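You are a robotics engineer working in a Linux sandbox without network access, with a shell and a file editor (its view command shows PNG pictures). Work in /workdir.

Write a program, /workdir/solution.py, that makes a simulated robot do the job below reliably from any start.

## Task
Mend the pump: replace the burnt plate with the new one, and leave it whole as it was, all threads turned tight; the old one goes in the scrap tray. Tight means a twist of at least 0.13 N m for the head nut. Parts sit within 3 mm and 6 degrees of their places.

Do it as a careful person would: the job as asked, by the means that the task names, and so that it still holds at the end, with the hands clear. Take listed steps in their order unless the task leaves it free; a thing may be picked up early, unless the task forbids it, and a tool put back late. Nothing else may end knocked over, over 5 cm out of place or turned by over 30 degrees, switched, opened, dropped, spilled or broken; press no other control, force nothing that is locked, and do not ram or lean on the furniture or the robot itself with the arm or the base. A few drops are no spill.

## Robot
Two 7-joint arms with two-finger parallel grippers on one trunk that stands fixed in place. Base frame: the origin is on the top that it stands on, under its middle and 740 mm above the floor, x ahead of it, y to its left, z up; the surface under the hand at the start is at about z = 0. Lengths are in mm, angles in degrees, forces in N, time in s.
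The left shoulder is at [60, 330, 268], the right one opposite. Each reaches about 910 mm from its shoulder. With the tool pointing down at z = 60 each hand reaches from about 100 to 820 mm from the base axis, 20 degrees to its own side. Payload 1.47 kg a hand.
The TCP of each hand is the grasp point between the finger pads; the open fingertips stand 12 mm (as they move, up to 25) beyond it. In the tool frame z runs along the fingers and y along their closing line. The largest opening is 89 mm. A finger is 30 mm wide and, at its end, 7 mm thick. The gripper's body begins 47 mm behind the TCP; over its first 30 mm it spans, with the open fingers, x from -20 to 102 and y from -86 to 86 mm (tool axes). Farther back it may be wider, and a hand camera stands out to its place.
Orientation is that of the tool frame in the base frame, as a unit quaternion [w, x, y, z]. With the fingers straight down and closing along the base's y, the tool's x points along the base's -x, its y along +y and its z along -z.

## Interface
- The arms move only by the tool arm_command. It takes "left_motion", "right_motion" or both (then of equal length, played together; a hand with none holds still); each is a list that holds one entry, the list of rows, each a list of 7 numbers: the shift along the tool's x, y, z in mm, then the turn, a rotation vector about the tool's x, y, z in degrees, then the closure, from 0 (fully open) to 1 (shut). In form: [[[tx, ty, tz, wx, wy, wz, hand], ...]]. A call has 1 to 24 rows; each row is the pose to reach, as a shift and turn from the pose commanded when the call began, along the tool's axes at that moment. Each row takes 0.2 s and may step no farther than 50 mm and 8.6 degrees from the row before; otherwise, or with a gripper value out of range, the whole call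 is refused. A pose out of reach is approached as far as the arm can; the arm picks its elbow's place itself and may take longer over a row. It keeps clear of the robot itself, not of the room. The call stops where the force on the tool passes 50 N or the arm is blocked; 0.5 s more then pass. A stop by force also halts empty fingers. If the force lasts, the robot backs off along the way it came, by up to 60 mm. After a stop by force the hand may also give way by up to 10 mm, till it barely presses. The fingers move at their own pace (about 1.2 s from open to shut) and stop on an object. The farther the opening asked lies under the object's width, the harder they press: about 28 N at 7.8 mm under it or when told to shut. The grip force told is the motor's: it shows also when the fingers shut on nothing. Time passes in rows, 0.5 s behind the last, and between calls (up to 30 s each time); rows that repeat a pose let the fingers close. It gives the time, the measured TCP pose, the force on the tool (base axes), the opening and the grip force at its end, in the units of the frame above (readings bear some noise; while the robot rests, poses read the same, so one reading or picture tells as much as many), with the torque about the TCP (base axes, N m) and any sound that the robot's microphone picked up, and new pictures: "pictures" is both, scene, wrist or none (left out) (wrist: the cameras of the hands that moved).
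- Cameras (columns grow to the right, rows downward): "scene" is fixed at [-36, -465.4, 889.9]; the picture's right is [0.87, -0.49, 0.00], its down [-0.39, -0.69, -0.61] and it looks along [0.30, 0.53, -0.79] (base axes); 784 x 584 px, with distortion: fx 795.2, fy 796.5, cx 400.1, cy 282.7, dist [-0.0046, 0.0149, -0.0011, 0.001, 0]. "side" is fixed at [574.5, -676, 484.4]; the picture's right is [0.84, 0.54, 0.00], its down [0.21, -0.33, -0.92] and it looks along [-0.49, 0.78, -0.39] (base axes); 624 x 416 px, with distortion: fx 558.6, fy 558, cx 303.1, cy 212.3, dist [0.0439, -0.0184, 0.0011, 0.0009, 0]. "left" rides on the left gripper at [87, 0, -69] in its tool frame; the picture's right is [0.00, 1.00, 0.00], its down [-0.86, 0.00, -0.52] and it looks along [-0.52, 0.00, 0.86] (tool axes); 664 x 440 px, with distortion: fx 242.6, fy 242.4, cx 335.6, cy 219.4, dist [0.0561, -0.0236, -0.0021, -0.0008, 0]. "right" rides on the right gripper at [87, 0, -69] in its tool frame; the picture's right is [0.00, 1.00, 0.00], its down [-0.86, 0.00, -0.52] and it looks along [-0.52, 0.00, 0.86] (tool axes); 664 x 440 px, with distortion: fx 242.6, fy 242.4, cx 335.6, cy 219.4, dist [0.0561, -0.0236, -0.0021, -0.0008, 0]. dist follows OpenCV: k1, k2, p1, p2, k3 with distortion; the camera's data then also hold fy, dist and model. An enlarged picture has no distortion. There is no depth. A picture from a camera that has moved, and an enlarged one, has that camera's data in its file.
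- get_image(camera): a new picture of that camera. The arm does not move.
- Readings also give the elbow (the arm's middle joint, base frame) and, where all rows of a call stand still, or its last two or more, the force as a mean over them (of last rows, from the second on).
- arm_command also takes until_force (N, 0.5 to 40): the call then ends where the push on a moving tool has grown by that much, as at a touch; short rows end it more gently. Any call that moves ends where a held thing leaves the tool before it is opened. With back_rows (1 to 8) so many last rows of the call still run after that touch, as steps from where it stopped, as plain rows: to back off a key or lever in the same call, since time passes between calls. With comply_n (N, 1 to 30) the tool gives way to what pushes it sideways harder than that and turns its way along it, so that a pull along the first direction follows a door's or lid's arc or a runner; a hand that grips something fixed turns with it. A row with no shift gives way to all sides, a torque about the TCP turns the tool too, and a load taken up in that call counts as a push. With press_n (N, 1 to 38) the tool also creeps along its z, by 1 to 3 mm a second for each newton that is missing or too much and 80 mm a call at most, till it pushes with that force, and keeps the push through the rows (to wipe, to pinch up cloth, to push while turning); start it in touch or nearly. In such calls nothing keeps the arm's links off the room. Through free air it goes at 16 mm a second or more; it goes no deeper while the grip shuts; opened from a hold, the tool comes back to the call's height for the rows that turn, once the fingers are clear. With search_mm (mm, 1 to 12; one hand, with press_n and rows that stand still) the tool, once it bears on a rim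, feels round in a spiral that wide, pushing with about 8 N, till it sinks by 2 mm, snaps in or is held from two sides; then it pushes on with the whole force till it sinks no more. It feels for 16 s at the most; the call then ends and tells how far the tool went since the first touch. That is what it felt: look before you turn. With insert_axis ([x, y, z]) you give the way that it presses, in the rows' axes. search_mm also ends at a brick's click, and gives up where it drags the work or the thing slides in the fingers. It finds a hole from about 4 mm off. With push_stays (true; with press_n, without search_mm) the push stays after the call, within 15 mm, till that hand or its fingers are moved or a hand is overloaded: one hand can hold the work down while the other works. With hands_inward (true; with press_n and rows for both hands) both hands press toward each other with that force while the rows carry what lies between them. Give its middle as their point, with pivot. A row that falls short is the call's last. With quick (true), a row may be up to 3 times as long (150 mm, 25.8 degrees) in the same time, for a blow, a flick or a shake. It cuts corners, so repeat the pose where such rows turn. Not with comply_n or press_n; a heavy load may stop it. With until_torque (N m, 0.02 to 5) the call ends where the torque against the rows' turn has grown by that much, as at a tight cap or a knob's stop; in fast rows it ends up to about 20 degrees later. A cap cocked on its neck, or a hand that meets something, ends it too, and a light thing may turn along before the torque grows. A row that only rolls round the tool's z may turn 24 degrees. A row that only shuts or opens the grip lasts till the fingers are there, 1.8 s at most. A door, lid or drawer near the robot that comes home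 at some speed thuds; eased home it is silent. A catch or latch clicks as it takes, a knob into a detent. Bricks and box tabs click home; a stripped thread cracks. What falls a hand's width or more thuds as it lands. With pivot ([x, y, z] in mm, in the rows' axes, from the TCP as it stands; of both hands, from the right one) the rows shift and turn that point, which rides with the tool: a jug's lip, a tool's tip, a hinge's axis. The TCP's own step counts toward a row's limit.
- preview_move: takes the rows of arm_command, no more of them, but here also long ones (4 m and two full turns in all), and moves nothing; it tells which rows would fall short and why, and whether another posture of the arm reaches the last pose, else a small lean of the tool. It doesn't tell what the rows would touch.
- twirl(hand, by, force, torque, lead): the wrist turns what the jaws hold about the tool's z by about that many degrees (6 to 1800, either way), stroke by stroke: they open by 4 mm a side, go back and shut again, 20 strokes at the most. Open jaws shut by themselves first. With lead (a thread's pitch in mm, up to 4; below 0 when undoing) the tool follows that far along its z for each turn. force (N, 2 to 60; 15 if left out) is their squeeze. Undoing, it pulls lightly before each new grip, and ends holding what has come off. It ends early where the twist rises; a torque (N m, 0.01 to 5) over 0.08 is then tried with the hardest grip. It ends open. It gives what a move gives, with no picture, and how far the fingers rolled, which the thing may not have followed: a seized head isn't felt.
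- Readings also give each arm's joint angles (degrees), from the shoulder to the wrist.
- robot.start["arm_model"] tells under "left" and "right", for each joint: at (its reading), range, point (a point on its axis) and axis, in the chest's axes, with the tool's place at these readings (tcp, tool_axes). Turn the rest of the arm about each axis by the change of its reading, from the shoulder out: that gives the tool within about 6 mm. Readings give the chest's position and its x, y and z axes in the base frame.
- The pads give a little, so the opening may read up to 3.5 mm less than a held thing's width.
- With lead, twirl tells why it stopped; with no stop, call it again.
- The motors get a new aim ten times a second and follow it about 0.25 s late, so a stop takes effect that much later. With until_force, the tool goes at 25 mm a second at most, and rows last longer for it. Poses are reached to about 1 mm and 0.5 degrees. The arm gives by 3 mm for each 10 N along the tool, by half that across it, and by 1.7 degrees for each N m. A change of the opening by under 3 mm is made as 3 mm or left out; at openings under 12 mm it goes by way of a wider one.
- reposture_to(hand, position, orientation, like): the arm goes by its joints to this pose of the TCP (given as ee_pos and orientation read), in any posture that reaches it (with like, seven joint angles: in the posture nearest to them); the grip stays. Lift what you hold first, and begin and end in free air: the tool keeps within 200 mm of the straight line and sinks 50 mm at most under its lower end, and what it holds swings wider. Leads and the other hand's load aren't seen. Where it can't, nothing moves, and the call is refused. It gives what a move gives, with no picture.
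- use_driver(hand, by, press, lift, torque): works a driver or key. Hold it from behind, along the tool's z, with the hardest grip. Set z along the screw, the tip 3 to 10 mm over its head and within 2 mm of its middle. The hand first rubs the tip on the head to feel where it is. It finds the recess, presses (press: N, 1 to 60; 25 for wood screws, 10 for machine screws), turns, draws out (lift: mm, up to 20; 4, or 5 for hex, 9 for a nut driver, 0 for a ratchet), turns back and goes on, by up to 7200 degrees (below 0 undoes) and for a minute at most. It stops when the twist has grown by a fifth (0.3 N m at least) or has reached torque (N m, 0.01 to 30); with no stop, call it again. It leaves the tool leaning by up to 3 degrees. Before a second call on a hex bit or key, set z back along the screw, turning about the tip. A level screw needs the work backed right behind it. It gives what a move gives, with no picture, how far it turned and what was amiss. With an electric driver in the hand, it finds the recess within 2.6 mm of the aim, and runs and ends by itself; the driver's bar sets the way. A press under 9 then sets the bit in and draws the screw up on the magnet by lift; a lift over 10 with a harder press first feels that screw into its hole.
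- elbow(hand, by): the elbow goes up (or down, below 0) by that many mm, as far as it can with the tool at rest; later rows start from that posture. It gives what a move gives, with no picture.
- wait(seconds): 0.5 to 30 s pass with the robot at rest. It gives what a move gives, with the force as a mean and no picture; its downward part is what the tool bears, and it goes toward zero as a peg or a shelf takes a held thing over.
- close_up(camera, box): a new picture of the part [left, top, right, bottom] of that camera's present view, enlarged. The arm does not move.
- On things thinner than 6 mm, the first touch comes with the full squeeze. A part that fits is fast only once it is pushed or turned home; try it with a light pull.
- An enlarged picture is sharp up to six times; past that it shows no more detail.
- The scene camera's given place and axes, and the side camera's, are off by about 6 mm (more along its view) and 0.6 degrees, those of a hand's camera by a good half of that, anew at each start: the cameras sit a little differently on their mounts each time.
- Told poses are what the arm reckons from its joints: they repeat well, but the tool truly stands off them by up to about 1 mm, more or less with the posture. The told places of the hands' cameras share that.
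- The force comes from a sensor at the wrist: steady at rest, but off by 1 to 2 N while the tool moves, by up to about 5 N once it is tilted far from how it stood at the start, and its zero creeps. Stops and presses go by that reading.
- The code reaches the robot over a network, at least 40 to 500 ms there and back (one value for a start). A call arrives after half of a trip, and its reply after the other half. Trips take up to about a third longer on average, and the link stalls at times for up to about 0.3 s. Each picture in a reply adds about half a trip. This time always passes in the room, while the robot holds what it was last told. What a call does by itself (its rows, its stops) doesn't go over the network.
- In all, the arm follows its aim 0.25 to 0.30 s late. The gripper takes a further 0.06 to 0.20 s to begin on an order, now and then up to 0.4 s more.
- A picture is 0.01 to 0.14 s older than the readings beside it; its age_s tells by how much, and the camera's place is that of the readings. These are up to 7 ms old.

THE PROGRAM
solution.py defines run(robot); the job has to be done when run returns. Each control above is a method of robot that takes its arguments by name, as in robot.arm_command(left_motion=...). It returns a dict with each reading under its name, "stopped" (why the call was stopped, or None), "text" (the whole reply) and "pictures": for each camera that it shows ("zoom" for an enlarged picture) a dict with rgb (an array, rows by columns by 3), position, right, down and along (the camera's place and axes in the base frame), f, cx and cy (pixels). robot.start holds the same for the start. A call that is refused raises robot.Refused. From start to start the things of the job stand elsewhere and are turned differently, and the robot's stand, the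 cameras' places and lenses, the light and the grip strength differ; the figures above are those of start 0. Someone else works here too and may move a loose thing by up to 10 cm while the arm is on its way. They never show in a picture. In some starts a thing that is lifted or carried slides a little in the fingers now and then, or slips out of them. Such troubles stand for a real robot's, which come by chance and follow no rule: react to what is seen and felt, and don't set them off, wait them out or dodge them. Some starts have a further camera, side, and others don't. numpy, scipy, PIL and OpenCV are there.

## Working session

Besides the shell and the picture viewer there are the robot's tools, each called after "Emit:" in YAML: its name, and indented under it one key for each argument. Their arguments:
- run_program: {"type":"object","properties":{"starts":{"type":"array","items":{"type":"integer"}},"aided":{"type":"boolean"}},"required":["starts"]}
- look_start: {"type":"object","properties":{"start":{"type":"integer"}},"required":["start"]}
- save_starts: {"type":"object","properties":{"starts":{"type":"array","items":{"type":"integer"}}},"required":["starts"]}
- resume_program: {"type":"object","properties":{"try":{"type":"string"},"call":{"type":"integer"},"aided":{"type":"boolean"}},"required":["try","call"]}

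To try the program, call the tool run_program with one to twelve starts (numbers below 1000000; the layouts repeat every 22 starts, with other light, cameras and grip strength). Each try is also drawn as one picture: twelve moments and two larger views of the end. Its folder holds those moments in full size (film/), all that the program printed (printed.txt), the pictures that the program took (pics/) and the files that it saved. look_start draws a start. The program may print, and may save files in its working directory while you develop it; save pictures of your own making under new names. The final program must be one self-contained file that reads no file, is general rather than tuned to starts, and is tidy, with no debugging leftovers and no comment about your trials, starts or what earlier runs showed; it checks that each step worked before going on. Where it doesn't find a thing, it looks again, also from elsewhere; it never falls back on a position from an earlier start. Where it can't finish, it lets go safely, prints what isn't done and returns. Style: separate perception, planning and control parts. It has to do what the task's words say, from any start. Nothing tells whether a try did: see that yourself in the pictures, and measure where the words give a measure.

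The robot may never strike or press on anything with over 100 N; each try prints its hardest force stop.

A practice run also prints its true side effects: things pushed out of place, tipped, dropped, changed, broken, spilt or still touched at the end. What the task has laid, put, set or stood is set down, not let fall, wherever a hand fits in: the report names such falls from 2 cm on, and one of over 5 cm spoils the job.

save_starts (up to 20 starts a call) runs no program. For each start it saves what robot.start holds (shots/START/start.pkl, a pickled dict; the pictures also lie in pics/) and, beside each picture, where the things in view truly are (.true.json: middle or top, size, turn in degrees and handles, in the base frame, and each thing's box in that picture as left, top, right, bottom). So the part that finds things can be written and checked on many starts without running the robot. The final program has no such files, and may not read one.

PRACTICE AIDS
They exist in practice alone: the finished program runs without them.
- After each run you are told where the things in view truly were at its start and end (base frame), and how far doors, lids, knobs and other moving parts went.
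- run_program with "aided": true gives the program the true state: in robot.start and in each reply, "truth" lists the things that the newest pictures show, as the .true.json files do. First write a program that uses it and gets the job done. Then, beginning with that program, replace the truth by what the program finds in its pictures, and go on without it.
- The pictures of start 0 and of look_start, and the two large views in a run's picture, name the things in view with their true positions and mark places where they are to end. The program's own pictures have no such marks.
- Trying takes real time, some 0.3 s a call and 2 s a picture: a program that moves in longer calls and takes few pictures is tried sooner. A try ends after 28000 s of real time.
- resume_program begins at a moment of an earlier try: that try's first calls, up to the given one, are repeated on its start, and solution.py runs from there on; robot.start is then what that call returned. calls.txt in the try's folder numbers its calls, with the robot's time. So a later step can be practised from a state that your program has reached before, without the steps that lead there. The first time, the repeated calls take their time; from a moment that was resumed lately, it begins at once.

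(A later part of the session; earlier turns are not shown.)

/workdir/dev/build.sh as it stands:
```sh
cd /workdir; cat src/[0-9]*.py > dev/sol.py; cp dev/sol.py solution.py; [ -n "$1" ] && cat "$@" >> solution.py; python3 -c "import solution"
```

Emit:
run_program:
  starts: [109,107,98,88,94,90,93,96,97,99,100,103]

```text
start 109: the program ran to its end; ended at 2031 s after 892 calls; force stops 0; side effects: none; picture: runs/031_start109/film.png
truly, at the start (base frame, mm): new plate middle [79.0, -189.0, 5.0], turned 48.0 degrees; finned cylinder head middle [200.0, -220.0, 106.0], turned -90.0 degrees; red air shroud middle [200.0, -220.0, 133.0], turned -90.0 degrees; head nut middle [167.0, -173.0, 133.0], turned -90.0 degrees; head nut middle [233.0, -173.0, 133.0], turned -90.0 degrees; head nut middle [167.0, -267.0, 133.0], turned -90.0 degrees; head nut middle [233.0, -267.0, 133.0], turned -90.0 degrees; burnt plate middle [200.0, -220.0, 85.0], turned -90.0 degrees; scrap top [251.0, 125.0, 4.0], turned -70.0 degrees; pump leaflet middle [528.0, -222.0, 133.0], turned -81.0 degrees; scrap tray middle [251.0, 125.0, 11.0], turned -70.0 degrees
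truly, at the end (base frame, mm): new plate middle [200.0, -220.0, 85.0], turned 90.0 degrees; finned cylinder head middle [200.0, -221.0, 106.0], turned -90.0 degrees; red air shroud middle [200.0, -219.0, 133.0], turned -90.0 degrees; head nut middle [167.0, -173.0, 133.0], turned -40.0 degrees; head nut middle [233.0, -173.0, 133.0], turned -35.0 degrees; head nut middle [167.0, -267.0, 133.0], turned -64.0 degrees; head nut middle [233.0, -267.0, 133.0], turned -73.0 degrees; burnt plate middle [253.0, 124.0, 9.0], turned -71.0 degrees; scrap top [251.0, 125.0, 4.0], turned -70.0 degrees
While bringing the first nut to its seat: the jaws did not close on it.
Looking for the first nut.
The first nut is tight at 0.21 N m.
The second nut is tight at 0.21 N m.
The third nut is tight at 0.23 N m.
The fourth nut is tight at 0.22 N m.
The pump is mended, and the burnt plate is in the scrap tray.

start 107: the program ran to its end; ended at 1766 s after 822 calls; force stops 0; side effects: none; picture: runs/031_start107/film.png
truly, at the start (base frame, mm): new plate middle [272.0, -396.0, 5.0], turned 25.0 degrees; finned cylinder head middle [250.0, -220.0, 106.0], turned -90.0 degrees; red air shroud middle [250.0, -220.0, 133.0], turned -90.0 degrees; head nut middle [217.0, -173.0, 133.0], turned -90.0 degrees; head nut middle [283.0, -173.0, 133.0], turned -90.0 degrees; head nut middle [217.0, -267.0, 133.0], turned -90.0 degrees; head nut middle [283.0, -267.0, 133.0], turned -90.0 degrees; burnt plate middle [250.0, -220.0, 85.0], turned -90.0 degrees; scrap top [173.0, 144.0, 4.0], turned -127.0 degrees; pump leaflet middle [524.0, -110.0, 133.0], turned -90.0 degrees; scrap tray middle [173.0, 144.0, 11.0], turned -127.0 degrees
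truly, at the end (base frame, mm): new plate middle [250.0, -220.0, 85.0], turned 90.0 degrees; finned cylinder head middle [250.0, -220.0, 106.0], turned -90.0 degrees; red air shroud middle [250.0, -221.0, 133.0], turned -90.0 degrees; head nut middle [217.0, -173.0, 133.0], turned 7.0 degrees; head nut middle [283.0, -173.0, 133.0], turned -122.0 degrees; head nut middle [217.0, -267.0, 133.0], turned -75.0 degrees; head nut middle [283.0, -267.0, 133.0], turned 38.0 degrees; burnt plate middle [172.0, 143.0, 9.0], turned -128.0 degrees; scrap top [173.0, 144.0, 4.0], turned -127.0 degrees
While bringing the third nut aside: the third nut has slipped out.
Looking for the third nut.
Looking for the third nut.
While bringing the burnt plate to the scrap tray: the burnt plate has slipped out.
Looking for the burnt plate.
While bringing the new plate to its seat: the arm cannot reach there.
While bringing the new plate to its seat: the arm cannot reach there.
While bringing the new plate to its seat: the arm cannot reach there.
While bringing the new plate to its seat: the arm cannot reach there.
While bringing the cylinder head to its seat: it has slid in the fingers.
The first nut is tight at 0.21 N m.
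The second nut is tight at 0.22 N m.
The third nut is tight at 0.21 N m.
The fourth nut is tight at 0.24 N m.
The pump is mended, and the burnt plate is in the scrap tray.

start 98: the program ran to its end; ended at 1541 s after 775 calls; force stops 1, the hardest at 50 N; side effects: none; picture: runs/031_start98/film.png
truly, at the start (base frame, mm): new plate middle [197.0, -367.0, 5.0], turned 64.0 degrees; finned cylinder head middle [250.0, -220.0, 106.0], turned -90.0 degrees; red air shroud middle [250.0, -220.0, 133.0], turned -90.0 degrees; head nut middle [217.0, -173.0, 133.0], turned -90.0 degrees; head nut middle [283.0, -173.0, 133.0], turned -90.0 degrees; head nut middle [217.0, -267.0, 133.0], turned -90.0 degrees; head nut middle [283.0, -267.0, 133.0], turned -90.0 degrees; burnt plate middle [250.0, -220.0, 85.0], turned -90.0 degrees; scrap top [228.0, 114.0, 4.0], turned -113.0 degrees; pump leaflet middle [546.0, -66.0, 133.0], turned -103.0 degrees; scrap tray middle [228.0, 114.0, 11.0], turned -113.0 degrees; red-handled valve middle [316.0, 289.0, 38.0], turned -90.0 degrees; push-in gauge middle [267.0, 289.0, 32.0], turned -90.0 degrees
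truly, at the end (base frame, mm): new plate middle [250.0, -220.0, 85.0], turned 90.0 degrees; finned cylinder head middle [250.0, -220.0, 106.0], turned -90.0 degrees; red air shroud middle [249.0, -221.0, 133.0], turned -90.0 degrees; head nut middle [217.0, -173.0, 133.0], turned 11.0 degrees; head nut middle [283.0, -173.0, 133.0], turned -2.0 degrees; head nut middle [217.0, -267.0, 133.0], turned -30.0 degrees; head nut middle [283.0, -267.0, 133.0], turned 42.0 degrees; burnt plate middle [227.0, 113.0, 9.0], turned -113.0 degrees; scrap top [228.0, 114.0, 4.0], turned -113.0 degrees
The first nut is tight at 0.20 N m.
The second nut is tight at 0.20 N m.
The third nut is tight at 0.23 N m.
The fourth nut is tight at 0.21 N m.
The pump is mended, and the burnt plate is in the scrap tray.

start 88: the program ran to its end; ended at 1342 s after 711 calls; force stops 0; side effects: none; picture: runs/031_start88/film.png
truly, at the start (base frame, mm): new plate middle [184.0, -221.0, 5.0], turned -135.0 degrees; finned cylinder head middle [200.0, -70.0, 106.0], turned -90.0 degrees; red air shroud middle [200.0, -70.0, 133.0], turned -90.0 degrees; head nut middle [167.0, -23.0, 133.0], turned -90.0 degrees; head nut middle [233.0, -23.0, 133.0], turned -90.0 degrees; head nut middle [167.0, -117.0, 133.0], turned -90.0 degrees; head nut middle [233.0, -117.0, 133.0], turned -90.0 degrees; burnt plate middle [200.0, -70.0, 85.0], turned -90.0 degrees; scrap top [213.0, 283.0, 4.0], turned -104.0 degrees; pump leaflet middle [468.0, 98.0, 133.0], turned -78.0 degrees; scrap tray middle [213.0, 283.0, 11.0], turned -104.0 degrees
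truly, at the end (base frame, mm): new plate middle [199.0, -70.0, 85.0], turned -91.0 degrees; finned cylinder head middle [200.0, -71.0, 106.0], turned -90.0 degrees; red air shroud middle [200.0, -70.0, 133.0], turned -90.0 degrees; head nut middle [167.0, -23.0, 133.0], turned 34.0 degrees; head nut middle [233.0, -23.0, 133.0], turned 23.0 degrees; head nut middle [167.0, -117.0, 133.0], turned 27.0 degrees; head nut middle [233.0, -117.0, 133.0], turned 17.0 degrees; burnt plate middle [219.0, 268.0, 9.0], turned -103.0 degrees; scrap top [213.0, 283.0, 4.0], turned -104.0 degrees
truly, parts that move: small parts box lid turns from 0 (shut) to 150 (open) degrees: -0 at the start, -0 to -0 on the way, -0 at the end
The first nut is tight at 0.22 N m.
The second nut is tight at 0.23 N m.
The third nut is tight at 0.24 N m.
The fourth nut is tight at 0.21 N m.
The pump is mended, and the burnt plate is in the scrap tray.

start 94: the program ran to its end; ended at 1477 s after 747 calls; force stops 0; side effects: none; picture: runs/031_start94/film.png
truly, at the start (base frame, mm): new plate middle [101.0, -196.0, 5.0], turned 127.0 degrees; finned cylinder head middle [200.0, -70.0, 106.0], turned -90.0 degrees; red air shroud middle [200.0, -70.0, 133.0], turned -90.0 degrees; head nut middle [167.0, -23.0, 133.0], turned -90.0 degrees; head nut middle [233.0, -23.0, 133.0], turned -90.0 degrees; head nut middle [167.0, -117.0, 133.0], turned -90.0 degrees; head nut middle [233.0, -117.0, 133.0], turned -90.0 degrees; burnt plate middle [200.0, -70.0, 85.0], turned -90.0 degrees; scrap top [83.0, 155.0, 4.0], turned -101.0 degrees; pump leaflet middle [573.0, -24.0, 133.0], turned -91.0 degrees
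truly, at the end (base frame, mm): new plate middle [200.0, -71.0, 85.0], turned -90.0 degrees; finned cylinder head middle [199.0, -71.0, 106.0], turned -90.0 degrees; red air shroud middle [200.0, -70.0, 133.0], turned -89.0 degrees; head nut middle [167.0, -23.0, 133.0], turned 100.0 degrees; head nut middle [233.0, -23.0, 133.0], turned 22.0 degrees; head nut middle [167.0, -117.0, 133.0], turned 28.0 degrees; head nut middle [233.0, -117.0, 133.0], turned 19.0 degrees; burnt plate middle [81.0, 145.0, 9.0], turned -101.0 degrees; scrap top [83.0, 155.0, 4.0], turned -101.0 degrees
The first nut is tight at 0.21 N m.
The second nut is tight at 0.20 N m.
The third nut is tight at 0.23 N m.
The fourth nut is tight at 0.21 N m.
The pump is mended, and the burnt plate is in the scrap tray.

start 90: the program ran to its end; ended at 1549 s after 743 calls; force stops 0; side effects: none; picture: runs/031_start90/film.png
truly, at the start (base frame, mm): new plate middle [138.0, -533.0, 5.0], turned -85.0 degrees; finned cylinder head middle [250.0, -420.0, 106.0], turned -90.0 degrees; red air shroud middle [250.0, -420.0, 133.0], turned -90.0 degrees; head nut middle [217.0, -373.0, 133.0], turned -90.0 degrees; head nut middle [283.0, -373.0, 133.0], turned -90.0 degrees; head nut middle [217.0, -467.0, 133.0], turned -90.0 degrees; head nut middle [283.0, -467.0, 133.0], turned -90.0 degrees; burnt plate middle [250.0, -420.0, 85.0], turned -90.0 degrees; scrap top [191.0, -170.0, 4.0], turned -57.0 degrees; pump leaflet middle [508.0, -235.0, 133.0], turned -93.0 degrees; red-handled valve middle [316.0, 89.0, 38.0], turned -90.0 degrees; push-in gauge middle [267.0, 89.0, 32.0], turned -90.0 degrees; push-in coupler middle [322.0, 143.0, 40.0], turned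 -90.0 degrees; white flow valve middle [261.0, 143.0, 35.0], turned -90.0 degrees; bronze silencer middle [212.0, 89.0, 36.0], turned -90.0 degrees; push-in coupler middle [322.0, 197.0, 40.0], turned -90.0 degrees
truly, at the end (base frame, mm): new plate middle [250.0, -420.0, 85.0], turned -90.0 degrees; finned cylinder head middle [250.0, -420.0, 106.0], turned -90.0 degrees; red air shroud middle [249.0, -420.0, 133.0], turned -90.0 degrees; head nut middle [217.0, -373.0, 133.0], turned -52.0 degrees; head nut middle [283.0, -373.0, 133.0], turned -48.0 degrees; head nut middle [217.0, -467.0, 133.0], turned 43.0 degrees; head nut middle [283.0, -467.0, 133.0], turned 56.0 degrees; burnt plate middle [193.0, -170.0, 9.0], turned -54.0 degrees; scrap top [191.0, -170.0, 4.0], turned -57.0 degrees
The first nut is tight at 0.22 N m.
The second nut is tight at 0.21 N m.
The third nut is tight at 0.22 N m.
The fourth nut is tight at 0.20 N m.
The pump is mended, and the burnt plate is in the scrap tray.

start 93: the program ran to its end; ended at 1834 s after 751 calls; force stops 0; side effects: none; picture: runs/031_start93/film.png
truly, at the start (base frame, mm): new plate middle [218.0, -72.0, 5.0], turned -103.0 degrees; finned cylinder head middle [250.0, -220.0, 106.0], turned -90.0 degrees; red air shroud middle [250.0, -220.0, 133.0], turned -90.0 degrees; head nut middle [217.0, -173.0, 133.0], turned -90.0 degrees; head nut middle [283.0, -173.0, 133.0], turned -90.0 degrees; head nut middle [217.0, -267.0, 133.0], turned -90.0 degrees; head nut middle [283.0, -267.0, 133.0], turned -90.0 degrees; burnt plate middle [250.0, -220.0, 85.0], turned -90.0 degrees; scrap top [157.0, 134.0, 4.0], turned -66.0 degrees; pump leaflet middle [585.0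, -260.0, 133.0], turned -77.0 degrees
truly, at the end (base frame, mm): new plate middle [251.0, -219.0, 85.0], turned -90.0 degrees; finned cylinder head middle [251.0, -220.0, 106.0], turned -90.0 degrees; red air shroud middle [250.0, -220.0, 133.0], turned -90.0 degrees; head nut middle [217.0, -173.0, 133.0], turned -40.0 degrees; head nut middle [283.0, -173.0, 133.0], turned -3.0 degrees; head nut middle [217.0, -267.0, 133.0], turned -72.0 degrees; head nut middle [283.0, -267.0, 133.0], turned 39.0 degrees; burnt plate middle [156.0, 136.0, 9.0], turned -66.0 degrees; scrap top [157.0, 134.0, 4.0], turned -66.0 degrees
The first nut is tight at 0.21 N m.
The second nut is tight at 0.23 N m.
The third nut is tight at 0.22 N m.
The fourth nut is tight at 0.21 N m.
The pump is mended, and the burnt plate is in the scrap tray.

start 96: the program ran to its end; ended at 1640 s after 760 calls; force stops 0; side effects: none; picture: runs/031_start96/film.png
truly, at the start (base frame, mm): new plate middle [344.0, -382.0, 5.0], turned -114.0 degrees; finned cylinder head middle [200.0, -170.0, 106.0], turned -90.0 degrees; red air shroud middle [200.0, -170.0, 133.0], turned -90.0 degrees; head nut middle [167.0, -123.0, 133.0], turned -90.0 degrees; head nut middle [233.0, -123.0, 133.0], turned -90.0 degrees; head nut middle [167.0, -217.0, 133.0], turned -90.0 degrees; head nut middle [233.0, -217.0, 133.0], turned -90.0 degrees; burnt plate middle [200.0, -170.0, 85.0], turned -90.0 degrees; scrap top [150.0, 159.0, 4.0], turned -106.0 degrees; pump leaflet middle [553.0, -190.0, 133.0], turned -90.0 degrees
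truly, at the end (base frame, mm): new plate middle [200.0, -169.0, 85.0], turned -90.0 degrees; finned cylinder head middle [200.0, -170.0, 106.0], turned -89.0 degrees; red air shroud middle [201.0, -169.0, 133.0], turned -90.0 degrees; head nut middle [167.0, -123.0, 133.0], turned 23.0 degrees; head nut middle [233.0, -123.0, 133.0], turned 12.0 degrees; head nut middle [167.0, -217.0, 133.0], turned -49.0 degrees; head nut middle [233.0, -217.0, 133.0], turned 2.0 degrees; burnt plate middle [149.0, 157.0, 9.0], turned -106.0 degrees; scrap top [150.0, 159.0, 4.0], turned -106.0 degrees
The first nut is tight at 0.22 N m.
The second nut is tight at 0.21 N m.
The third nut is tight at 0.21 N m.
The fourth nut is tight at 0.21 N m.
The pump is mended, and the burnt plate is in the scrap tray.

start 97: the program ran to its end; ended at 1585 s after 765 calls; force stops 0; side effects: none; picture: runs/031_start97/film.png
truly, at the start (base frame, mm): new plate middle [342.0, -138.0, 5.0], turned -53.0 degrees; finned cylinder head middle [250.0, -220.0, 106.0], turned -90.0 degrees; red air shroud middle [250.0, -220.0, 133.0], turned -90.0 degrees; head nut middle [217.0, -173.0, 133.0], turned -90.0 degrees; head nut middle [283.0, -173.0, 133.0], turned -90.0 degrees; head nut middle [217.0, -267.0, 133.0], turned -90.0 degrees; head nut middle [283.0, -267.0, 133.0], turned -90.0 degrees; burnt plate middle [250.0, -220.0, 85.0], turned -90.0 degrees; scrap top [165.0, 139.0, 4.0], turned -119.0 degrees; pump leaflet middle [572.0, -57.0, 133.0], turned -79.0 degrees
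truly, at the end (base frame, mm): new plate middle [250.0, -221.0, 85.0], turned -90.0 degrees; finned cylinder head middle [249.0, -221.0, 106.0], turned -90.0 degrees; red air shroud middle [250.0, -220.0, 133.0], turned -90.0 degrees; head nut middle [217.0, -173.0, 133.0], turned 10.0 degrees; head nut middle [283.0, -173.0, 133.0], turned -9.0 degrees; head nut middle [217.0, -267.0, 133.0], turned -41.0 degrees; head nut middle [283.0, -267.0, 133.0], turned 41.0 degrees; burnt plate middle [164.0, 137.0, 9.0], turned -119.0 degrees; scrap top [165.0, 139.0, 4.0], turned -119.0 degrees
The first nut is tight at 0.20 N m.
The second nut is tight at 0.22 N m.
The third nut is tight at 0.28 N m.
The fourth nut is tight at 0.23 N m.
The pump is mended, and the burnt plate is in the scrap tray.

start 99: the program ran to its end; ended at 1767 s after 810 calls; force stops 0; side effects: none; picture: runs/031_start99/film.png
truly, at the start (base frame, mm): new plate middle [257.0, -471.0, 5.0], turned 38.0 degrees; finned cylinder head middle [250.0, -270.0, 106.0], turned -90.0 degrees; red air shroud middle [250.0, -270.0, 133.0], turned -90.0 degrees; head nut middle [217.0, -223.0, 133.0], turned -90.0 degrees; head nut middle [283.0, -223.0, 133.0], turned -90.0 degrees; head nut middle [217.0, -317.0, 133.0], turned -90.0 degrees; head nut middle [283.0, -317.0, 133.0], turned -90.0 degrees; burnt plate middle [250.0, -270.0, 85.0], turned -90.0 degrees; scrap top [207.0, 92.0, 4.0], turned -125.0 degrees; pump leaflet middle [507.0, -66.0, 133.0], turned -107.0 degrees
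truly, at the end (base frame, mm): new plate middle [250.0, -270.0, 85.0], turned 90.0 degrees; finned cylinder head middle [250.0, -270.0, 106.0], turned -90.0 degrees; red air shroud middle [250.0, -270.0, 133.0], turned -89.0 degrees; head nut middle [217.0, -223.0, 133.0], turned 0.0 degrees; head nut middle [283.0, -223.0, 133.0], turned 48.0 degrees; head nut middle [217.0, -317.0, 133.0], turned -90.0 degrees; head nut middle [283.0, -317.0, 133.0], turned 30.0 degrees; burnt plate middle [212.0, 91.0, 9.0], turned -126.0 degrees; scrap top [207.0, 92.0, 4.0], turned -125.0 degrees
While bringing the fourth nut aside: it has slid in the fingers.
The first nut is tight at 0.23 N m.
The second nut is tight at 0.21 N m.
The third nut is tight at 0.24 N m.
The fourth nut is tight at 0.20 N m.
The pump is mended, and the burnt plate is in the scrap tray.

start 100: the program ran to its end; ended at 1489 s after 751 calls; force stops 0; side effects: none; picture: runs/031_start100/film.png
truly, at the start (base frame, mm): new plate middle [318.0, -211.0, 5.0], turned 82.0 degrees; finned cylinder head middle [200.0, -120.0, 106.0], turned -90.0 degrees; red air shroud middle [200.0, -120.0, 133.0], turned -90.0 degrees; head nut middle [167.0, -73.0, 133.0], turned -90.0 degrees; head nut middle [233.0, -73.0, 133.0], turned -90.0 degrees; head nut middle [167.0, -167.0, 133.0], turned -90.0 degrees; head nut middle [233.0, -167.0, 133.0], turned -90.0 degrees; burnt plate middle [200.0, -120.0, 85.0], turned -90.0 degrees; scrap top [171.0, 145.0, 4.0], turned -92.0 degrees; pump leaflet middle [538.0, -69.0, 133.0], turned -97.0 degrees
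truly, at the end (base frame, mm): new plate middle [201.0, -120.0, 85.0], turned 90.0 degrees; finned cylinder head middle [200.0, -121.0, 106.0], turned -90.0 degrees; red air shroud middle [201.0, -120.0, 133.0], turned -90.0 degrees; head nut middle [167.0, -73.0, 133.0], turned 34.0 degrees; head nut middle [233.0, -73.0, 133.0], turned 19.0 degrees; head nut middle [167.0, -167.0, 133.0], turned 21.0 degrees; head nut middle [233.0, -167.0, 133.0], turned -112.0 degrees; burnt plate middle [174.0, 146.0, 9.0], turned -90.0 degrees; scrap top [171.0, 145.0, 4.0], turned -92.0 degrees
truly, parts that move: small parts box lid turns from 0 (shut) to 150 (open) degrees: -0 at the start, -0 to -0 on the way, -0 at the end
The first nut is tight at 0.24 N m.
While bringing the second nut to its seat: the second nut has slipped out.
Looking for the second nut.
While bringing the second nut to its seat: it did not slide as planned.
Looking for the second nut.
The second nut is tight at 0.24 N m.
The third nut is tight at 0.21 N m.
The fourth nut is tight at 0.21 N m.
The pump is mended, and the burnt plate is in the scrap tray.

start 103: the program ran to its end; ended at 1423 s after 798 calls; force stops 0; side effects: none; picture: runs/031_start103/film.png
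truly, at the start (base frame, mm): new plate middle [338.0, -218.0, 5.0], turned -2.0 degrees; finned cylinder head middle [200.0, -70.0, 106.0], turned -90.0 degrees; red air shroud middle [200.0, -70.0, 133.0], turned -90.0 degrees; head nut middle [167.0, -23.0, 133.0], turned -90.0 degrees; head nut middle [233.0, -23.0, 133.0], turned -90.0 degrees; head nut middle [167.0, -117.0, 133.0], turned -90.0 degrees; head nut middle [233.0, -117.0, 133.0], turned -90.0 degrees; burnt plate middle [200.0, -70.0, 85.0], turned -90.0 degrees; scrap top [217.0, 152.0, 4.0], turned -92.0 degrees; pump leaflet middle [559.0, 41.0, 133.0], turned -94.0 degrees
truly, at the end (base frame, mm): new plate middle [200.0, -70.0, 85.0], turned 90.0 degrees; finned cylinder head middle [200.0, -71.0, 106.0], turned -90.0 degrees; red air shroud middle [199.0, -70.0, 133.0], turned -90.0 degrees; head nut middle [167.0, -23.0, 133.0], turned 94.0 degrees; head nut middle [233.0, -23.0, 133.0], turned 81.0 degrees; head nut middle [167.0, -117.0, 133.0], turned 26.0 degrees; head nut middle [233.0, -117.0, 133.0], turned 34.0 degrees; burnt plate middle [215.0, 153.0, 9.0], turned -90.0 degrees; scrap top [217.0, 152.0, 4.0], turned -92.0 degrees
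truly, parts that move: small parts box lid turns from 0 (shut) to 150 (open) degrees: -0 at the start, -0 to -0 on the way, -0 at the end
Looking for the new plate.
While bringing the new plate to its seat: it did not slide as planned.
Looking for the new plate.
While bringing the new plate to its seat: it did not slide as planned.
The first nut is tight at 0.25 N m.
The second nut is tight at 0.20 N m.
While bringing the third nut to its seat: it has slid in the fingers.
The third nut is tight at 0.21 N m.
While bringing the fourth nut to its seat: it has slid in the fingers.
The fourth nut is tight at 0.24 N m.
The pump is mended, and the burnt plate is in the scrap tray.
```

```bash
cd /workdir; grep -a -B2 "passed its limit" runs/031_start98/log.txt | sed -e 's/ T \[[^]]*\]//' -e 's/(the readings.*//' -e 's/ J \[.*ez [0-9]*//' | cut -c1-260; echo; awk '/carry new plate to its seat/{f=1} f' runs/031_start107/log.txt | grep -a "preview\|<<\|>> [sfd]" | head -14 | cut -c1-220
```

```text
510 arm r t937 1 [-0.2  0.1  0.   0.1  0.5 -0.3  0.9]  p [218.7, -173.7, 217.5] hd 165.1 F [0.0, -0.1, -0.5] w 17.2 
511 arm r t940 5 [-0.6  0.  48.  -0.3 -0.1  0.1  0.9] {'until_force': 8.0} p [218.8, -174.4, 169.7] hd 165.1 F [0.0, -0.4, -0.3] w 17.2 
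512 arm r t941 7 [ 0.1  0.6 10.2  0.2 -0.   0.1  0.9] {'until_force': 4.0} p [217.9, -174.0, 165.0] hd 165.1 F [-0.2, 0.8, -0.5] w 16.8 ['stopped in row 5 (right hand): the force on the tool passed its limit at 50 N 

<< grasp 3.1 ('right', array([  0.  ,   0.  ,  24.34,   0.  , 180.  ]))
<< grasp 3.1 ('right', array([  0.  ,   0.  ,  24.34,   0.  , 180.  ]))
432 preview every row is in reach
438 preview right hand would fall short: row 2 (row 2: the arm would meet the robot's body; short by 33.0 mm and 0.0 degrees; another posture of the arm reaches the last pose)
<< grasp 5.4 ('right', array([  0.  ,   0.  ,  24.34, 180.  , 180.  ]))
>> drag new plate
<< drag 7.4
<< grasp 5.4 ('right', array([  0.  ,   0.  ,  24.34, 180.  , 180.  ]))
441 preview right hand would fall short: row 7 (row 7: the arm would meet the robot's body; short by 22.0 mm and 0.0 degrees; another posture of the arm reaches the last pose)
<< grasp 9.4 ('right', array([  1.09,   0.  ,  26.97,   0.  , 168.  ]))
>> drag new plate
<< drag 7.4
>> drag new plate
444 preview every row is in reach
```

```bash
cd /workdir; sh dev/build.sh; cmp solution.py <(cat src_v031/[0-9]*.py) && echo same-as-tested; wc -l solution.py; grep -n "open(\|pickle\|truth\|imwrite\|debug\|TODO" solution.py | head; grep -n "#" solution.py | grep -v "====\|# ---" | cut -c1-150 | head -50; grep -n "^import\|^from" solution.py; grep -c "print(" solution.py
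```

```text
same-as-tested
1918 solution.py
20:# Geometry
87:# What the things and the robot look like
90:STUDS = np.array([(47.0, 33.0), (-47.0, -33.0), (47.0, -33.0), (-47.0, 33.0)])    # in crosswise order
95:TRAY_INSIDE = np.array([82.0, 64.5])      # half its length and half its width
97:# An edge point is a row (x, y, z, normal x, normal y, side); the side says from where it can be seen.
163:    patches: dict                 # colour name -> level points that have this colour
164:    blocks: list                  # (x range, y range, height) in one quarter; the others mirror it
165:    period: float = 180.0         # the turn from one way to grip it to the next
166:    width: float = 0.0            # between the faces that are gripped
167:    tip_height: float = 0.0       # of the fingertips over its underside
168:    play: float = 0.0             # how far the grip may lie off its middle
202:LYING_NUT = replace(NUT, blocks=[((0, 8), (0, 10), 19.0)], width=17.5, tip_height=1.8)     # its flange to +x
236:# The ways in which a nut can rest: the shape that it then has, that shape's turn, and the nut's pose in it.
247:    pose: np.ndarray              # where it was last known to rest
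248:    seat: np.ndarray = None       # where it belongs on the pump
249:    fitted: bool = False          # whether it sits there now
250:    lost: bool = False            # whether it has left that place and has not been seen since
254:OUTWARD = {'left': 1.0, 'right': -1.0}        # along y
256:WRIST_LENGTH, WRIST_OFFSET = 247.0, 76.0      # from the TCP back to the wrist, and from there aside
257:MAST = [((0.0, 0.0), 62.0, 140.0), ((-25.0, 0.0), 30.0, 600.0)]      # upright cylinders: centre, radius, top
285:# Perception
288:LIKENESS = 0.12       # the least score of a search that counts as a find
289:NUT_LIKENESS = 0.3    # the same for a nut's sketch
290:AGREEMENT = 0.5       # the share of a thing's edges that must be seen where its pose puts them
317:        self.mounting = mounting      # the camera's offset from its told pose; shared by all its views
721:    # Other furniture may have the top's colour. Well ahead of the robot it shows where the top itself ends.
728:# Planning
731:GAP_LEVEL = 10.0      # the spacing of the heights at which gaps are tabulated
732:RELAY_COST = 9.0      # of setting a part down on the way and gripping it anew
736:FAILURE_COST = 6.0    # of a pose at which a try has gone wrong
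738:TIPPING_PITCH = 30.0  # a tumbled nut is taken up with this pitch to one side and let go with it to the other
740:FARTHEST_X = 540.0    # the hands go no farther ahead, for the bench ends at a wall with a sill
969:    poses: list                   # each with its cost
984:        self.failures = {side: [] for side in BASES}      # the tool poses at which a try went wrong
1183:# Control
1187:SIDEWAYS_GIVE = 0.15  # of the arm, in mm for each N
1188:SQUEEZE = 9.0         # how far under a part's width the jaws are told to close
1201:        self.opening = FULL_OPENING       # as last asked
1202:        self.load = None                  # the part between the jaws
1203:        self.grip = None                  # the tool's pose in that part's frame
1204:        self.stuck_at = None              # a pose that the arm has just failed to reach
1205:        self.stride = 30.0                # in free air, in mm for each row
1359:# The job
1363:NUT_RISE = 9.5                # from a nut's seat to where its thread catches
1364:SNUG, TIGHT, FULL_TORQUE = 0.1, 0.16, 0.2     # N m
1832:            # A nut that has dropped onto its stud does not turn back until it has been turned on a little.
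6:import math
7:from copy import copy
8:from dataclasses import dataclass, replace
9:from functools import cached_property, lru_cache
10:from itertools import product
11:from typing import Callable
13:import cv2
14:import numpy as np
15:from scipy.optimize import least_squares
16:from scipy.spatial.transform import Rotation
6
```

Emit:
run_program:
  starts: [111,113,114,117,120,123,124,126,127,128,130,131]

```text
start 111: the program ran to its end; ended at 1822 s after 787 calls; force stops 0; side effects: none; picture: runs/032_start111/film.png
truly, at the start (base frame, mm): new plate middle [104.0, -653.0, 5.0], turned -36.0 degrees; finned cylinder head middle [200.0, -470.0, 106.0], turned -90.0 degrees; red air shroud middle [200.0, -470.0, 133.0], turned -90.0 degrees; head nut middle [167.0, -423.0, 133.0], turned -90.0 degrees; head nut middle [233.0, -423.0, 133.0], turned -90.0 degrees; head nut middle [167.0, -517.0, 133.0], turned -90.0 degrees; head nut middle [233.0, -517.0, 133.0], turned -90.0 degrees; burnt plate middle [200.0, -470.0, 85.0], turned -90.0 degrees; scrap top [170.0, -162.0, 4.0], turned -80.0 degrees; red-handled valve middle [266.0, 39.0, 38.0], turned -90.0 degrees; push-in coupler middle [272.0, 93.0, 40.0], turned -90.0 degrees; push-in gauge middle [217.0, 39.0, 32.0], turned -90.0 degrees; push-in coupler middle [272.0, 147.0, 40.0], turned -90.0 degrees; white flow valve middle [211.0, 93.0, 35.0], turned -90.0 degrees; bronze silencer middle [162.0, 39.0, 36.0], turned -90.0 degrees; red-handled valve middle [266.0, 201.0, 38.0], turned -90.0 degrees
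truly, at the end (base frame, mm): new plate middle [200.0, -470.0, 85.0], turned -90.0 degrees; finned cylinder head middle [200.0, -470.0, 106.0], turned -90.0 degrees; red air shroud middle [200.0, -471.0, 133.0], turned -90.0 degrees; head nut middle [167.0, -423.0, 133.0], turned -16.0 degrees; head nut middle [233.0, -423.0, 133.0], turned -6.0 degrees; head nut middle [167.0, -517.0, 133.0], turned 24.0 degrees; head nut middle [233.0, -517.0, 133.0], turned 39.0 degrees; burnt plate middle [170.0, -164.0, 9.0], turned 100.0 degrees; scrap top [170.0, -162.0, 4.0], turned -80.0 degrees
While bringing the new plate to its seat: the jaws did not close on it.
Looking for the new plate.
The first nut is tight at 0.20 N m.
The second nut is tight at 0.23 N m.
The third nut is tight at 0.21 N m.
The fourth nut is tight at 0.21 N m.
The pump is mended, and the burnt plate is in the scrap tray.

start 113: the program ran to its end; ended at 1541 s after 780 calls; force stops 1, the hardest at 50 N; side effects: none; picture: runs/032_start113/film.png
truly, at the start (base frame, mm): new plate middle [264.0, -390.0, 5.0], turned -151.0 degrees; finned cylinder head middle [250.0, -220.0, 106.0], turned -90.0 degrees; red air shroud middle [250.0, -220.0, 133.0], turned -90.0 degrees; head nut middle [217.0, -173.0, 133.0], turned -90.0 degrees; head nut middle [283.0, -173.0, 133.0], turned -90.0 degrees; head nut middle [217.0, -267.0, 133.0], turned -90.0 degrees; head nut middle [283.0, -267.0, 133.0], turned -90.0 degrees; burnt plate middle [250.0, -220.0, 85.0], turned -90.0 degrees; scrap top [138.0, 45.0, 4.0], turned -85.0 degrees; pump leaflet middle [525.0, -23.0, 133.0], turned -71.0 degrees
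truly, at the end (base frame, mm): new plate middle [251.0, -220.0, 85.0], turned 90.0 degrees; finned cylinder head middle [249.0, -219.0, 106.0], turned -90.0 degrees; red air shroud middle [250.0, -219.0, 133.0], turned -90.0 degrees; head nut middle [217.0, -173.0, 133.0], turned 17.0 degrees; head nut middle [283.0, -173.0, 133.0], turned 0.0 degrees; head nut middle [217.0, -267.0, 133.0], turned -72.0 degrees; head nut middle [283.0, -267.0, 133.0], turned 40.0 degrees; burnt plate middle [136.0, 56.0, 9.0], turned -175.0 degrees; scrap top [138.0, 45.0, 4.0], turned -85.0 degrees
While bringing the new plate to its seat: it did not come to rest at the right height.
The first nut is tight at 0.22 N m.
The second nut is tight at 0.22 N m.
The third nut is tight at 0.21 N m.
The fourth nut is tight at 0.23 N m.
The pump is mended, and the burnt plate is in the scrap tray.

start 114: the program ran to its end; ended at 1680 s after 775 calls; force stops 0; side effects: none; picture: runs/032_start114/film.png
truly, at the start (base frame, mm): new plate middle [173.0, -682.0, 5.0], turned -102.0 degrees; finned cylinder head middle [200.0, -470.0, 106.0], turned -90.0 degrees; red air shroud middle [200.0, -470.0, 133.0], turned -90.0 degrees; head nut middle [167.0, -423.0, 133.0], turned -90.0 degrees; head nut middle [233.0, -423.0, 133.0], turned -90.0 degrees; head nut middle [167.0, -517.0, 133.0], turned -90.0 degrees; head nut middle [233.0, -517.0, 133.0], turned -90.0 degrees; burnt plate middle [200.0, -470.0, 85.0], turned -90.0 degrees; scrap top [169.0, -180.0, 4.0], turned -93.0 degrees; red-handled valve middle [266.0, 39.0, 38.0], turned -90.0 degrees; push-in coupler middle [272.0, 93.0, 40.0], turned -90.0 degrees; push-in gauge middle [217.0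, 39.0, 32.0], turned -90.0 degrees; white flow valve middle [211.0, 93.0, 35.0], turned -90.0 degrees; push-in coupler middle [272.0, 147.0, 40.0], turned -90.0 degrees; bronze silencer middle [162.0, 39.0, 36.0], turned -90.0 degrees; black end cap middle [162.0, 93.0, 23.0], turned -90.0 degrees
truly, at the end (base frame, mm): new plate middle [200.0, -470.0, 85.0], turned -90.0 degrees; finned cylinder head middle [200.0, -471.0, 106.0], turned -90.0 degrees; red air shroud middle [201.0, -471.0, 133.0], turned -90.0 degrees; head nut middle [167.0, -423.0, 133.0], turned -77.0 degrees; head nut middle [233.0, -423.0, 133.0], turned -6.0 degrees; head nut middle [167.0, -517.0, 133.0], turned 22.0 degrees; head nut middle [233.0, -517.0, 133.0], turned 39.0 degrees; burnt plate middle [169.0, -179.0, 9.0], turned 87.0 degrees; scrap top [169.0, -180.0, 4.0], turned -93.0 degrees
While bringing the new plate to its seat: the hand met something on its way down.
Looking for the new plate.
The first nut is tight at 0.22 N m.
The second nut is tight at 0.21 N m.
The third nut is tight at 0.22 N m.
The fourth nut is tight at 0.23 N m.
The pump is mended, and the burnt plate is in the scrap tray.

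start 117: the program ran to its end; ended at 1678 s after 739 calls; force stops 0; side effects: none; picture: runs/032_start117/film.png
truly, at the start (base frame, mm): new plate middle [321.0, -645.0, 5.0], turned 104.0 degrees; finned cylinder head middle [200.0, -470.0, 106.0], turned -90.0 degrees; red air shroud middle [200.0, -470.0, 133.0], turned -90.0 degrees; head nut middle [167.0, -423.0, 133.0], turned -90.0 degrees; head nut middle [233.0, -423.0, 133.0], turned -90.0 degrees; head nut middle [167.0, -517.0, 133.0], turned -90.0 degrees; head nut middle [233.0, -517.0, 133.0], turned -90.0 degrees; burnt plate middle [200.0, -470.0, 85.0], turned -90.0 degrees; scrap top [182.0, -203.0, 4.0], turned -89.0 degrees; red-handled valve middle [265.0, 39.0, 38.0], turned -90.0 degrees; push-in coupler middle [272.0, 93.0, 40.0], turned -90.0 degrees; push-in gauge middle [217.0, 39.0, 32.0], turned -90.0 degrees; push-in coupler middle [272.0, 147.0, 40.0], turned -90.0 degrees; white flow valve middle [211.0, 93.0, 35.0], turned -90.0 degrees; pump leaflet middle [521.0, -257.0, 133.0], turned -106.0 degrees
truly, at the end (base frame, mm): new plate middle [200.0, -470.0, 85.0], turned 90.0 degrees; finned cylinder head middle [200.0, -470.0, 106.0], turned -90.0 degrees; red air shroud middle [200.0, -470.0, 133.0], turned -90.0 degrees; head nut middle [167.0, -423.0, 133.0], turned -75.0 degrees; head nut middle [233.0, -423.0, 133.0], turned -5.0 degrees; head nut middle [167.0, -517.0, 133.0], turned 23.0 degrees; head nut middle [233.0, -517.0, 133.0], turned 38.0 degrees; burnt plate middle [185.0, -200.0, 9.0], turned 90.0 degrees; scrap top [182.0, -203.0, 4.0], turned -89.0 degrees
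The first nut is tight at 0.22 N m.
The second nut is tight at 0.22 N m.
The third nut is tight at 0.21 N m.
The fourth nut is tight at 0.22 N m.
The pump is mended, and the burnt plate is in the scrap tray.

start 120: the program ran to its end; ended at 1799 s after 760 calls; force stops 0; side effects: none; picture: runs/032_start120/film.png
truly, at the start (base frame, mm): new plate middle [197.0, -367.0, 5.0], turned 64.0 degrees; finned cylinder head middle [250.0, -220.0, 106.0], turned -90.0 degrees; red air shroud middle [250.0, -220.0, 133.0], turned -90.0 degrees; head nut middle [217.0, -173.0, 133.0], turned -90.0 degrees; head nut middle [283.0, -173.0, 133.0], turned -90.0 degrees; head nut middle [217.0, -267.0, 133.0], turned -90.0 degrees; head nut middle [283.0, -267.0, 133.0], turned -90.0 degrees; burnt plate middle [250.0, -220.0, 85.0], turned -90.0 degrees; scrap top [228.0, 115.0, 4.0], turned -113.0 degrees; pump leaflet middle [546.0, -66.0, 133.0], turned -103.0 degrees; scrap tray middle [228.0, 115.0, 11.0], turned -113.0 degrees
truly, at the end (base frame, mm): new plate middle [251.0, -220.0, 85.0], turned -90.0 degrees; finned cylinder head middle [250.0, -220.0, 106.0], turned -90.0 degrees; red air shroud middle [251.0, -220.0, 133.0], turned -90.0 degrees; head nut middle [217.0, -173.0, 133.0], turned 9.0 degrees; head nut middle [283.0, -173.0, 133.0], turned -2.0 degrees; head nut middle [217.0, -267.0, 133.0], turned -74.0 degrees; head nut middle [283.0, -267.0, 133.0], turned 43.0 degrees; burnt plate middle [228.0, 113.0, 9.0], turned -112.0 degrees; scrap top [228.0, 115.0, 4.0], turned -113.0 degrees
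While getting the new plate within reach: it did not slide as planned.
The first nut is tight at 0.21 N m.
The second nut is tight at 0.23 N m.
The third nut is tight at 0.22 N m.
The fourth nut is tight at 0.21 N m.
The pump is mended, and the burnt plate is in the scrap tray.

start 123: the program ran to its end; ended at 1533 s after 760 calls; force stops 0; side effects: none; picture: runs/032_start123/film.png
truly, at the start (base frame, mm): new plate middle [368.0, -191.0, 5.0], turned -58.0 degrees; finned cylinder head middle [250.0, -220.0, 106.0], turned -90.0 degrees; red air shroud middle [250.0, -220.0, 133.0], turned -90.0 degrees; head nut middle [217.0, -173.0, 133.0], turned -90.0 degrees; head nut middle [283.0, -173.0, 133.0], turned -90.0 degrees; head nut middle [217.0, -267.0, 133.0], turned -90.0 degrees; head nut middle [283.0, -267.0, 133.0], turned -90.0 degrees; burnt plate middle [250.0, -220.0, 85.0], turned -90.0 degrees; scrap top [167.0, 55.0, 4.0], turned -106.0 degrees; pump leaflet middle [573.0, -77.0, 133.0], turned -88.0 degrees
truly, at the end (base frame, mm): new plate middle [249.0, -219.0, 85.0], turned 90.0 degrees; finned cylinder head middle [250.0, -220.0, 106.0], turned -91.0 degrees; red air shroud middle [250.0, -220.0, 133.0], turned -91.0 degrees; head nut middle [217.0, -173.0, 133.0], turned 11.0 degrees; head nut middle [283.0, -173.0, 133.0], turned -1.0 degrees; head nut middle [217.0, -267.0, 133.0], turned -75.0 degrees; head nut middle [283.0, -267.0, 133.0], turned 44.0 degrees; burnt plate middle [168.0, 58.0, 9.0], turned -108.0 degrees; scrap top [167.0, 55.0, 4.0], turned -106.0 degrees
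The first nut is tight at 0.22 N m.
The second nut is tight at 0.20 N m.
The third nut is tight at 0.23 N m.
The fourth nut is tight at 0.22 N m.
The pump is mended, and the burnt plate is in the scrap tray.

start 124: the program ran to its end; ended at 1566 s after 766 calls; force stops 0; side effects: none; picture: runs/032_start124/film.png
truly, at the start (base frame, mm): new plate middle [269.0, -348.0, 5.0], turned 173.0 degrees; finned cylinder head middle [200.0, -170.0, 106.0], turned -90.0 degrees; red air shroud middle [200.0, -170.0, 133.0], turned -90.0 degrees; head nut middle [167.0, -123.0, 133.0], turned -90.0 degrees; head nut middle [233.0, -123.0, 133.0], turned -90.0 degrees; head nut middle [167.0, -217.0, 133.0], turned -90.0 degrees; head nut middle [233.0, -217.0, 133.0], turned -90.0 degrees; burnt plate middle [200.0, -170.0, 85.0], turned -90.0 degrees; scrap top [201.0, 109.0, 4.0], turned -92.0 degrees; pump leaflet middle [491.0, -39.0, 133.0], turned -91.0 degrees; scrap tray middle [201.0, 109.0, 11.0], turned -92.0 degrees
truly, at the end (base frame, mm): new plate middle [200.0, -169.0, 85.0], turned -90.0 degrees; finned cylinder head middle [200.0, -170.0, 106.0], turned -90.0 degrees; red air shroud middle [199.0, -170.0, 133.0], turned -90.0 degrees; head nut middle [167.0, -123.0, 133.0], turned 25.0 degrees; head nut middle [233.0, -123.0, 133.0], turned 13.0 degrees; head nut middle [167.0, -217.0, 133.0], turned -46.0 degrees; head nut middle [233.0, -217.0, 133.0], turned 1.0 degrees; burnt plate middle [205.0, 111.0, 9.0], turned -90.0 degrees; scrap top [201.0, 109.0, 4.0], turned -92.0 degrees
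The first nut is tight at 0.22 N m.
The second nut is tight at 0.20 N m.
The third nut is tight at 0.20 N m.
The fourth nut is tight at 0.21 N m.
The pump is mended, and the burnt plate is in the scrap tray.

start 126: the program ran to its end; ended at 1685 s after 739 calls; force stops 0; side effects: none; picture: runs/032_start126/film.png
truly, at the start (base frame, mm): new plate middle [372.0, -429.0, 5.0], turned 137.0 degrees; finned cylinder head middle [250.0, -220.0, 106.0], turned -90.0 degrees; red air shroud middle [250.0, -220.0, 133.0], turned -90.0 degrees; head nut middle [217.0, -173.0, 133.0], turned -90.0 degrees; head nut middle [283.0, -173.0, 133.0], turned -90.0 degrees; head nut middle [217.0, -267.0, 133.0], turned -90.0 degrees; head nut middle [283.0, -267.0, 133.0], turned -90.0 degrees; burnt plate middle [250.0, -220.0, 85.0], turned -90.0 degrees; scrap top [129.0, 142.0, 4.0], turned -97.0 degrees; pump leaflet middle [590.0, -156.0, 133.0], turned -87.0 degrees
truly, at the end (base frame, mm): new plate middle [251.0, -221.0, 85.0], turned -90.0 degrees; finned cylinder head middle [251.0, -220.0, 106.0], turned -90.0 degrees; red air shroud middle [249.0, -220.0, 133.0], turned -90.0 degrees; head nut middle [217.0, -173.0, 133.0], turned -113.0 degrees; head nut middle [283.0, -173.0, 133.0], turned -3.0 degrees; head nut middle [217.0, -267.0, 133.0], turned -10.0 degrees; head nut middle [283.0, -267.0, 133.0], turned 40.0 degrees; burnt plate middle [130.0, 138.0, 9.0], turned -96.0 degrees; scrap top [129.0, 142.0, 4.0], turned -97.0 degrees
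The first nut is tight at 0.23 N m.
The second nut is tight at 0.23 N m.
The third nut is tight at 0.23 N m.
The fourth nut is tight at 0.21 N m.
The pump is mended, and the burnt plate is in the scrap tray.

start 127: the program ran to its end; ended at 1317 s after 703 calls; force stops 0; side effects: none; picture: runs/032_start127/film.png
truly, at the start (base frame, mm): new plate middle [270.0, -287.0, 5.0], turned -31.0 degrees; finned cylinder head middle [200.0, -70.0, 106.0], turned -90.0 degrees; red air shroud middle [200.0, -70.0, 133.0], turned -90.0 degrees; head nut middle [167.0, -23.0, 133.0], turned -90.0 degrees; head nut middle [233.0, -23.0, 133.0], turned -90.0 degrees; head nut middle [167.0, -117.0, 133.0], turned -90.0 degrees; head nut middle [233.0, -117.0, 133.0], turned -90.0 degrees; burnt plate middle [200.0, -70.0, 85.0], turned -90.0 degrees; scrap top [230.0, 232.0, 4.0], turned -71.0 degrees; pump leaflet middle [504.0, -22.0, 133.0], turned -94.0 degrees; scrap tray middle [230.0, 232.0, 11.0], turned -71.0 degrees
truly, at the end (base frame, mm): new plate middle [199.0, -70.0, 85.0], turned 90.0 degrees; finned cylinder head middle [199.0, -71.0, 106.0], turned -90.0 degrees; red air shroud middle [200.0, -70.0, 133.0], turned -90.0 degrees; head nut middle [167.0, -23.0, 133.0], turned 36.0 degrees; head nut middle [233.0, -23.0, 133.0], turned 19.0 degrees; head nut middle [167.0, -117.0, 133.0], turned 27.0 degrees; head nut middle [233.0, -117.0, 133.0], turned 19.0 degrees; burnt plate middle [230.0, 233.0, 9.0], turned -71.0 degrees; scrap top [230.0, 232.0, 4.0], turned -71.0 degrees
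truly, parts that move: small parts box lid turns from 0 (shut) to 150 (open) degrees: -0 at the start, -0 to -0 on the way, -0 at the end
While bringing the cylinder head aside: the arm fell short of a pose.
The first nut is tight at 0.22 N m.
The second nut is tight at 0.23 N m.
The third nut is tight at 0.21 N m.
The fourth nut is tight at 0.22 N m.
The pump is mended, and the burnt plate is in the scrap tray.

start 128: the program ran to its end; ended at 2186 s after 1196 calls; force stops 0; side effects: none; picture: runs/032_start128/film.png
truly, at the start (base frame, mm): new plate middle [113.0, -213.0, 5.0], turned -176.0 degrees; finned cylinder head middle [200.0, -70.0, 106.0], turned -90.0 degrees; red air shroud middle [200.0, -70.0, 133.0], turned -90.0 degrees; head nut middle [167.0, -23.0, 133.0], turned -90.0 degrees; head nut middle [233.0, -23.0, 133.0], turned -90.0 degrees; head nut middle [167.0, -117.0, 133.0], turned -90.0 degrees; head nut middle [233.0, -117.0, 133.0], turned -90.0 degrees; burnt plate middle [200.0, -70.0, 85.0], turned -90.0 degrees; scrap top [258.0, 245.0, 4.0], turned -116.0 degrees; pump leaflet middle [571.0, -38.0, 133.0], turned -89.0 degrees; scrap tray middle [258.0, 245.0, 11.0], turned -116.0 degrees
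truly, at the end (base frame, mm): new plate middle [201.0, -69.0, 85.0], turned -90.0 degrees; finned cylinder head middle [201.0, -69.0, 106.0], turned -90.0 degrees; red air shroud middle [200.0, -71.0, 133.0], turned -91.0 degrees; head nut middle [167.0, -23.0, 133.0], turned 36.0 degrees; head nut middle [290.0, -36.0, 8.0], turned -51.0 degrees; head nut middle [380.0, -85.0, 8.0], turned -60.0 degrees; head nut middle [233.0, -117.0, 133.0], turned 76.0 degrees; burnt plate middle [259.0, 245.0, 9.0], turned -116.0 degrees; scrap top [258.0, 245.0, 4.0], turned -116.0 degrees
The first nut is tight at 0.24 N m.
The second nut is tight at 0.23 N m.
While bringing the third nut to its seat: the jaws did not close on it.
Looking for the third nut.
Looking for the third nut.
Looking for the third nut.
Looking for the third nut.
Looking for the third nut.
Looking for the third nut.
Looking for the third nut.
Looking for the third nut.
Looking for the third nut.
Looking for the third nut.
Looking for the third nut.
Looking for the third nut.
Looking for the third nut.
Looking for the third nut.
Looking for the third nut.
Looking for the third nut.
Looking for the third nut.
Looking for the third nut.
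Looking for the third nut.
Not done. Gave up while bringing the third nut to its seat: it did not work after several tries.

start 130: the program ran to its end; ended at 1814 s after 782 calls; force stops 0; side effects: none; picture: runs/032_start130/film.png
truly, at the start (base frame, mm): new plate middle [270.0, -376.0, 5.0], turned 50.0 degrees; finned cylinder head middle [250.0, -220.0, 106.0], turned -90.0 degrees; red air shroud middle [250.0, -220.0, 133.0], turned -90.0 degrees; head nut middle [217.0, -173.0, 133.0], turned -90.0 degrees; head nut middle [283.0, -173.0, 133.0], turned -90.0 degrees; head nut middle [217.0, -267.0, 133.0], turned -90.0 degrees; head nut middle [283.0, -267.0, 133.0], turned -90.0 degrees; burnt plate middle [250.0, -220.0, 85.0], turned -90.0 degrees; scrap top [299.0, 127.0, 4.0], turned -89.0 degrees; pump leaflet middle [544.0, -81.0, 133.0], turned -105.0 degrees; scrap tray middle [299.0, 127.0, 11.0], turned -89.0 degrees
truly, at the end (base frame, mm): new plate middle [250.0, -220.0, 85.0], turned 90.0 degrees; finned cylinder head middle [250.0, -220.0, 106.0], turned -90.0 degrees; red air shroud middle [250.0, -220.0, 133.0], turned -90.0 degrees; head nut middle [217.0, -173.0, 133.0], turned 8.0 degrees; head nut middle [283.0, -173.0, 133.0], turned -4.0 degrees; head nut middle [217.0, -267.0, 133.0], turned 107.0 degrees; head nut middle [283.0, -267.0, 133.0], turned 41.0 degrees; burnt plate middle [299.0, 125.0, 9.0], turned -89.0 degrees; scrap top [299.0, 127.0, 4.0], turned -89.0 degrees
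The first nut is tight at 0.22 N m.
The second nut is tight at 0.24 N m.
The third nut is tight at 0.25 N m.
The fourth nut is tight at 0.22 N m.
The pump is mended, and the burnt plate is in the scrap tray.

start 131: the program ran to its end; ended at 2039 s after 829 calls; force stops 0; side effects: none; picture: runs/032_start131/film.png
truly, at the start (base frame, mm): new plate middle [79.0, -189.0, 5.0], turned 48.0 degrees; finned cylinder head middle [200.0, -220.0, 106.0], turned -90.0 degrees; red air shroud middle [200.0, -220.0, 133.0], turned -90.0 degrees; head nut middle [167.0, -173.0, 133.0], turned -90.0 degrees; head nut middle [233.0, -173.0, 133.0], turned -90.0 degrees; head nut middle [167.0, -267.0, 133.0], turned -90.0 degrees; head nut middle [233.0, -267.0, 133.0], turned -90.0 degrees; burnt plate middle [200.0, -220.0, 85.0], turned -90.0 degrees; scrap top [251.0, 125.0, 4.0], turned -70.0 degrees; pump leaflet middle [528.0, -222.0, 133.0], turned -81.0 degrees
truly, at the end (base frame, mm): new plate middle [200.0, -220.0, 85.0], turned 90.0 degrees; finned cylinder head middle [200.0, -220.0, 106.0], turned -90.0 degrees; red air shroud middle [200.0, -220.0, 133.0], turned -90.0 degrees; head nut middle [167.0, -173.0, 133.0], turned 20.0 degrees; head nut middle [233.0, -173.0, 133.0], turned -68.0 degrees; head nut middle [167.0, -267.0, 133.0], turned -65.0 degrees; head nut middle [233.0, -267.0, 133.0], turned -13.0 degrees; burnt plate middle [252.0, 126.0, 9.0], turned -70.0 degrees; scrap top [251.0, 125.0, 4.0], turned -70.0 degrees
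The first nut is tight at 0.21 N m.
The second nut is tight at 0.21 N m.
Looking for the third nut.
The third nut is tight at 0.22 N m.
The fourth nut is tight at 0.21 N m.
The pump is mended, and the burnt plate is in the scrap tray.
```

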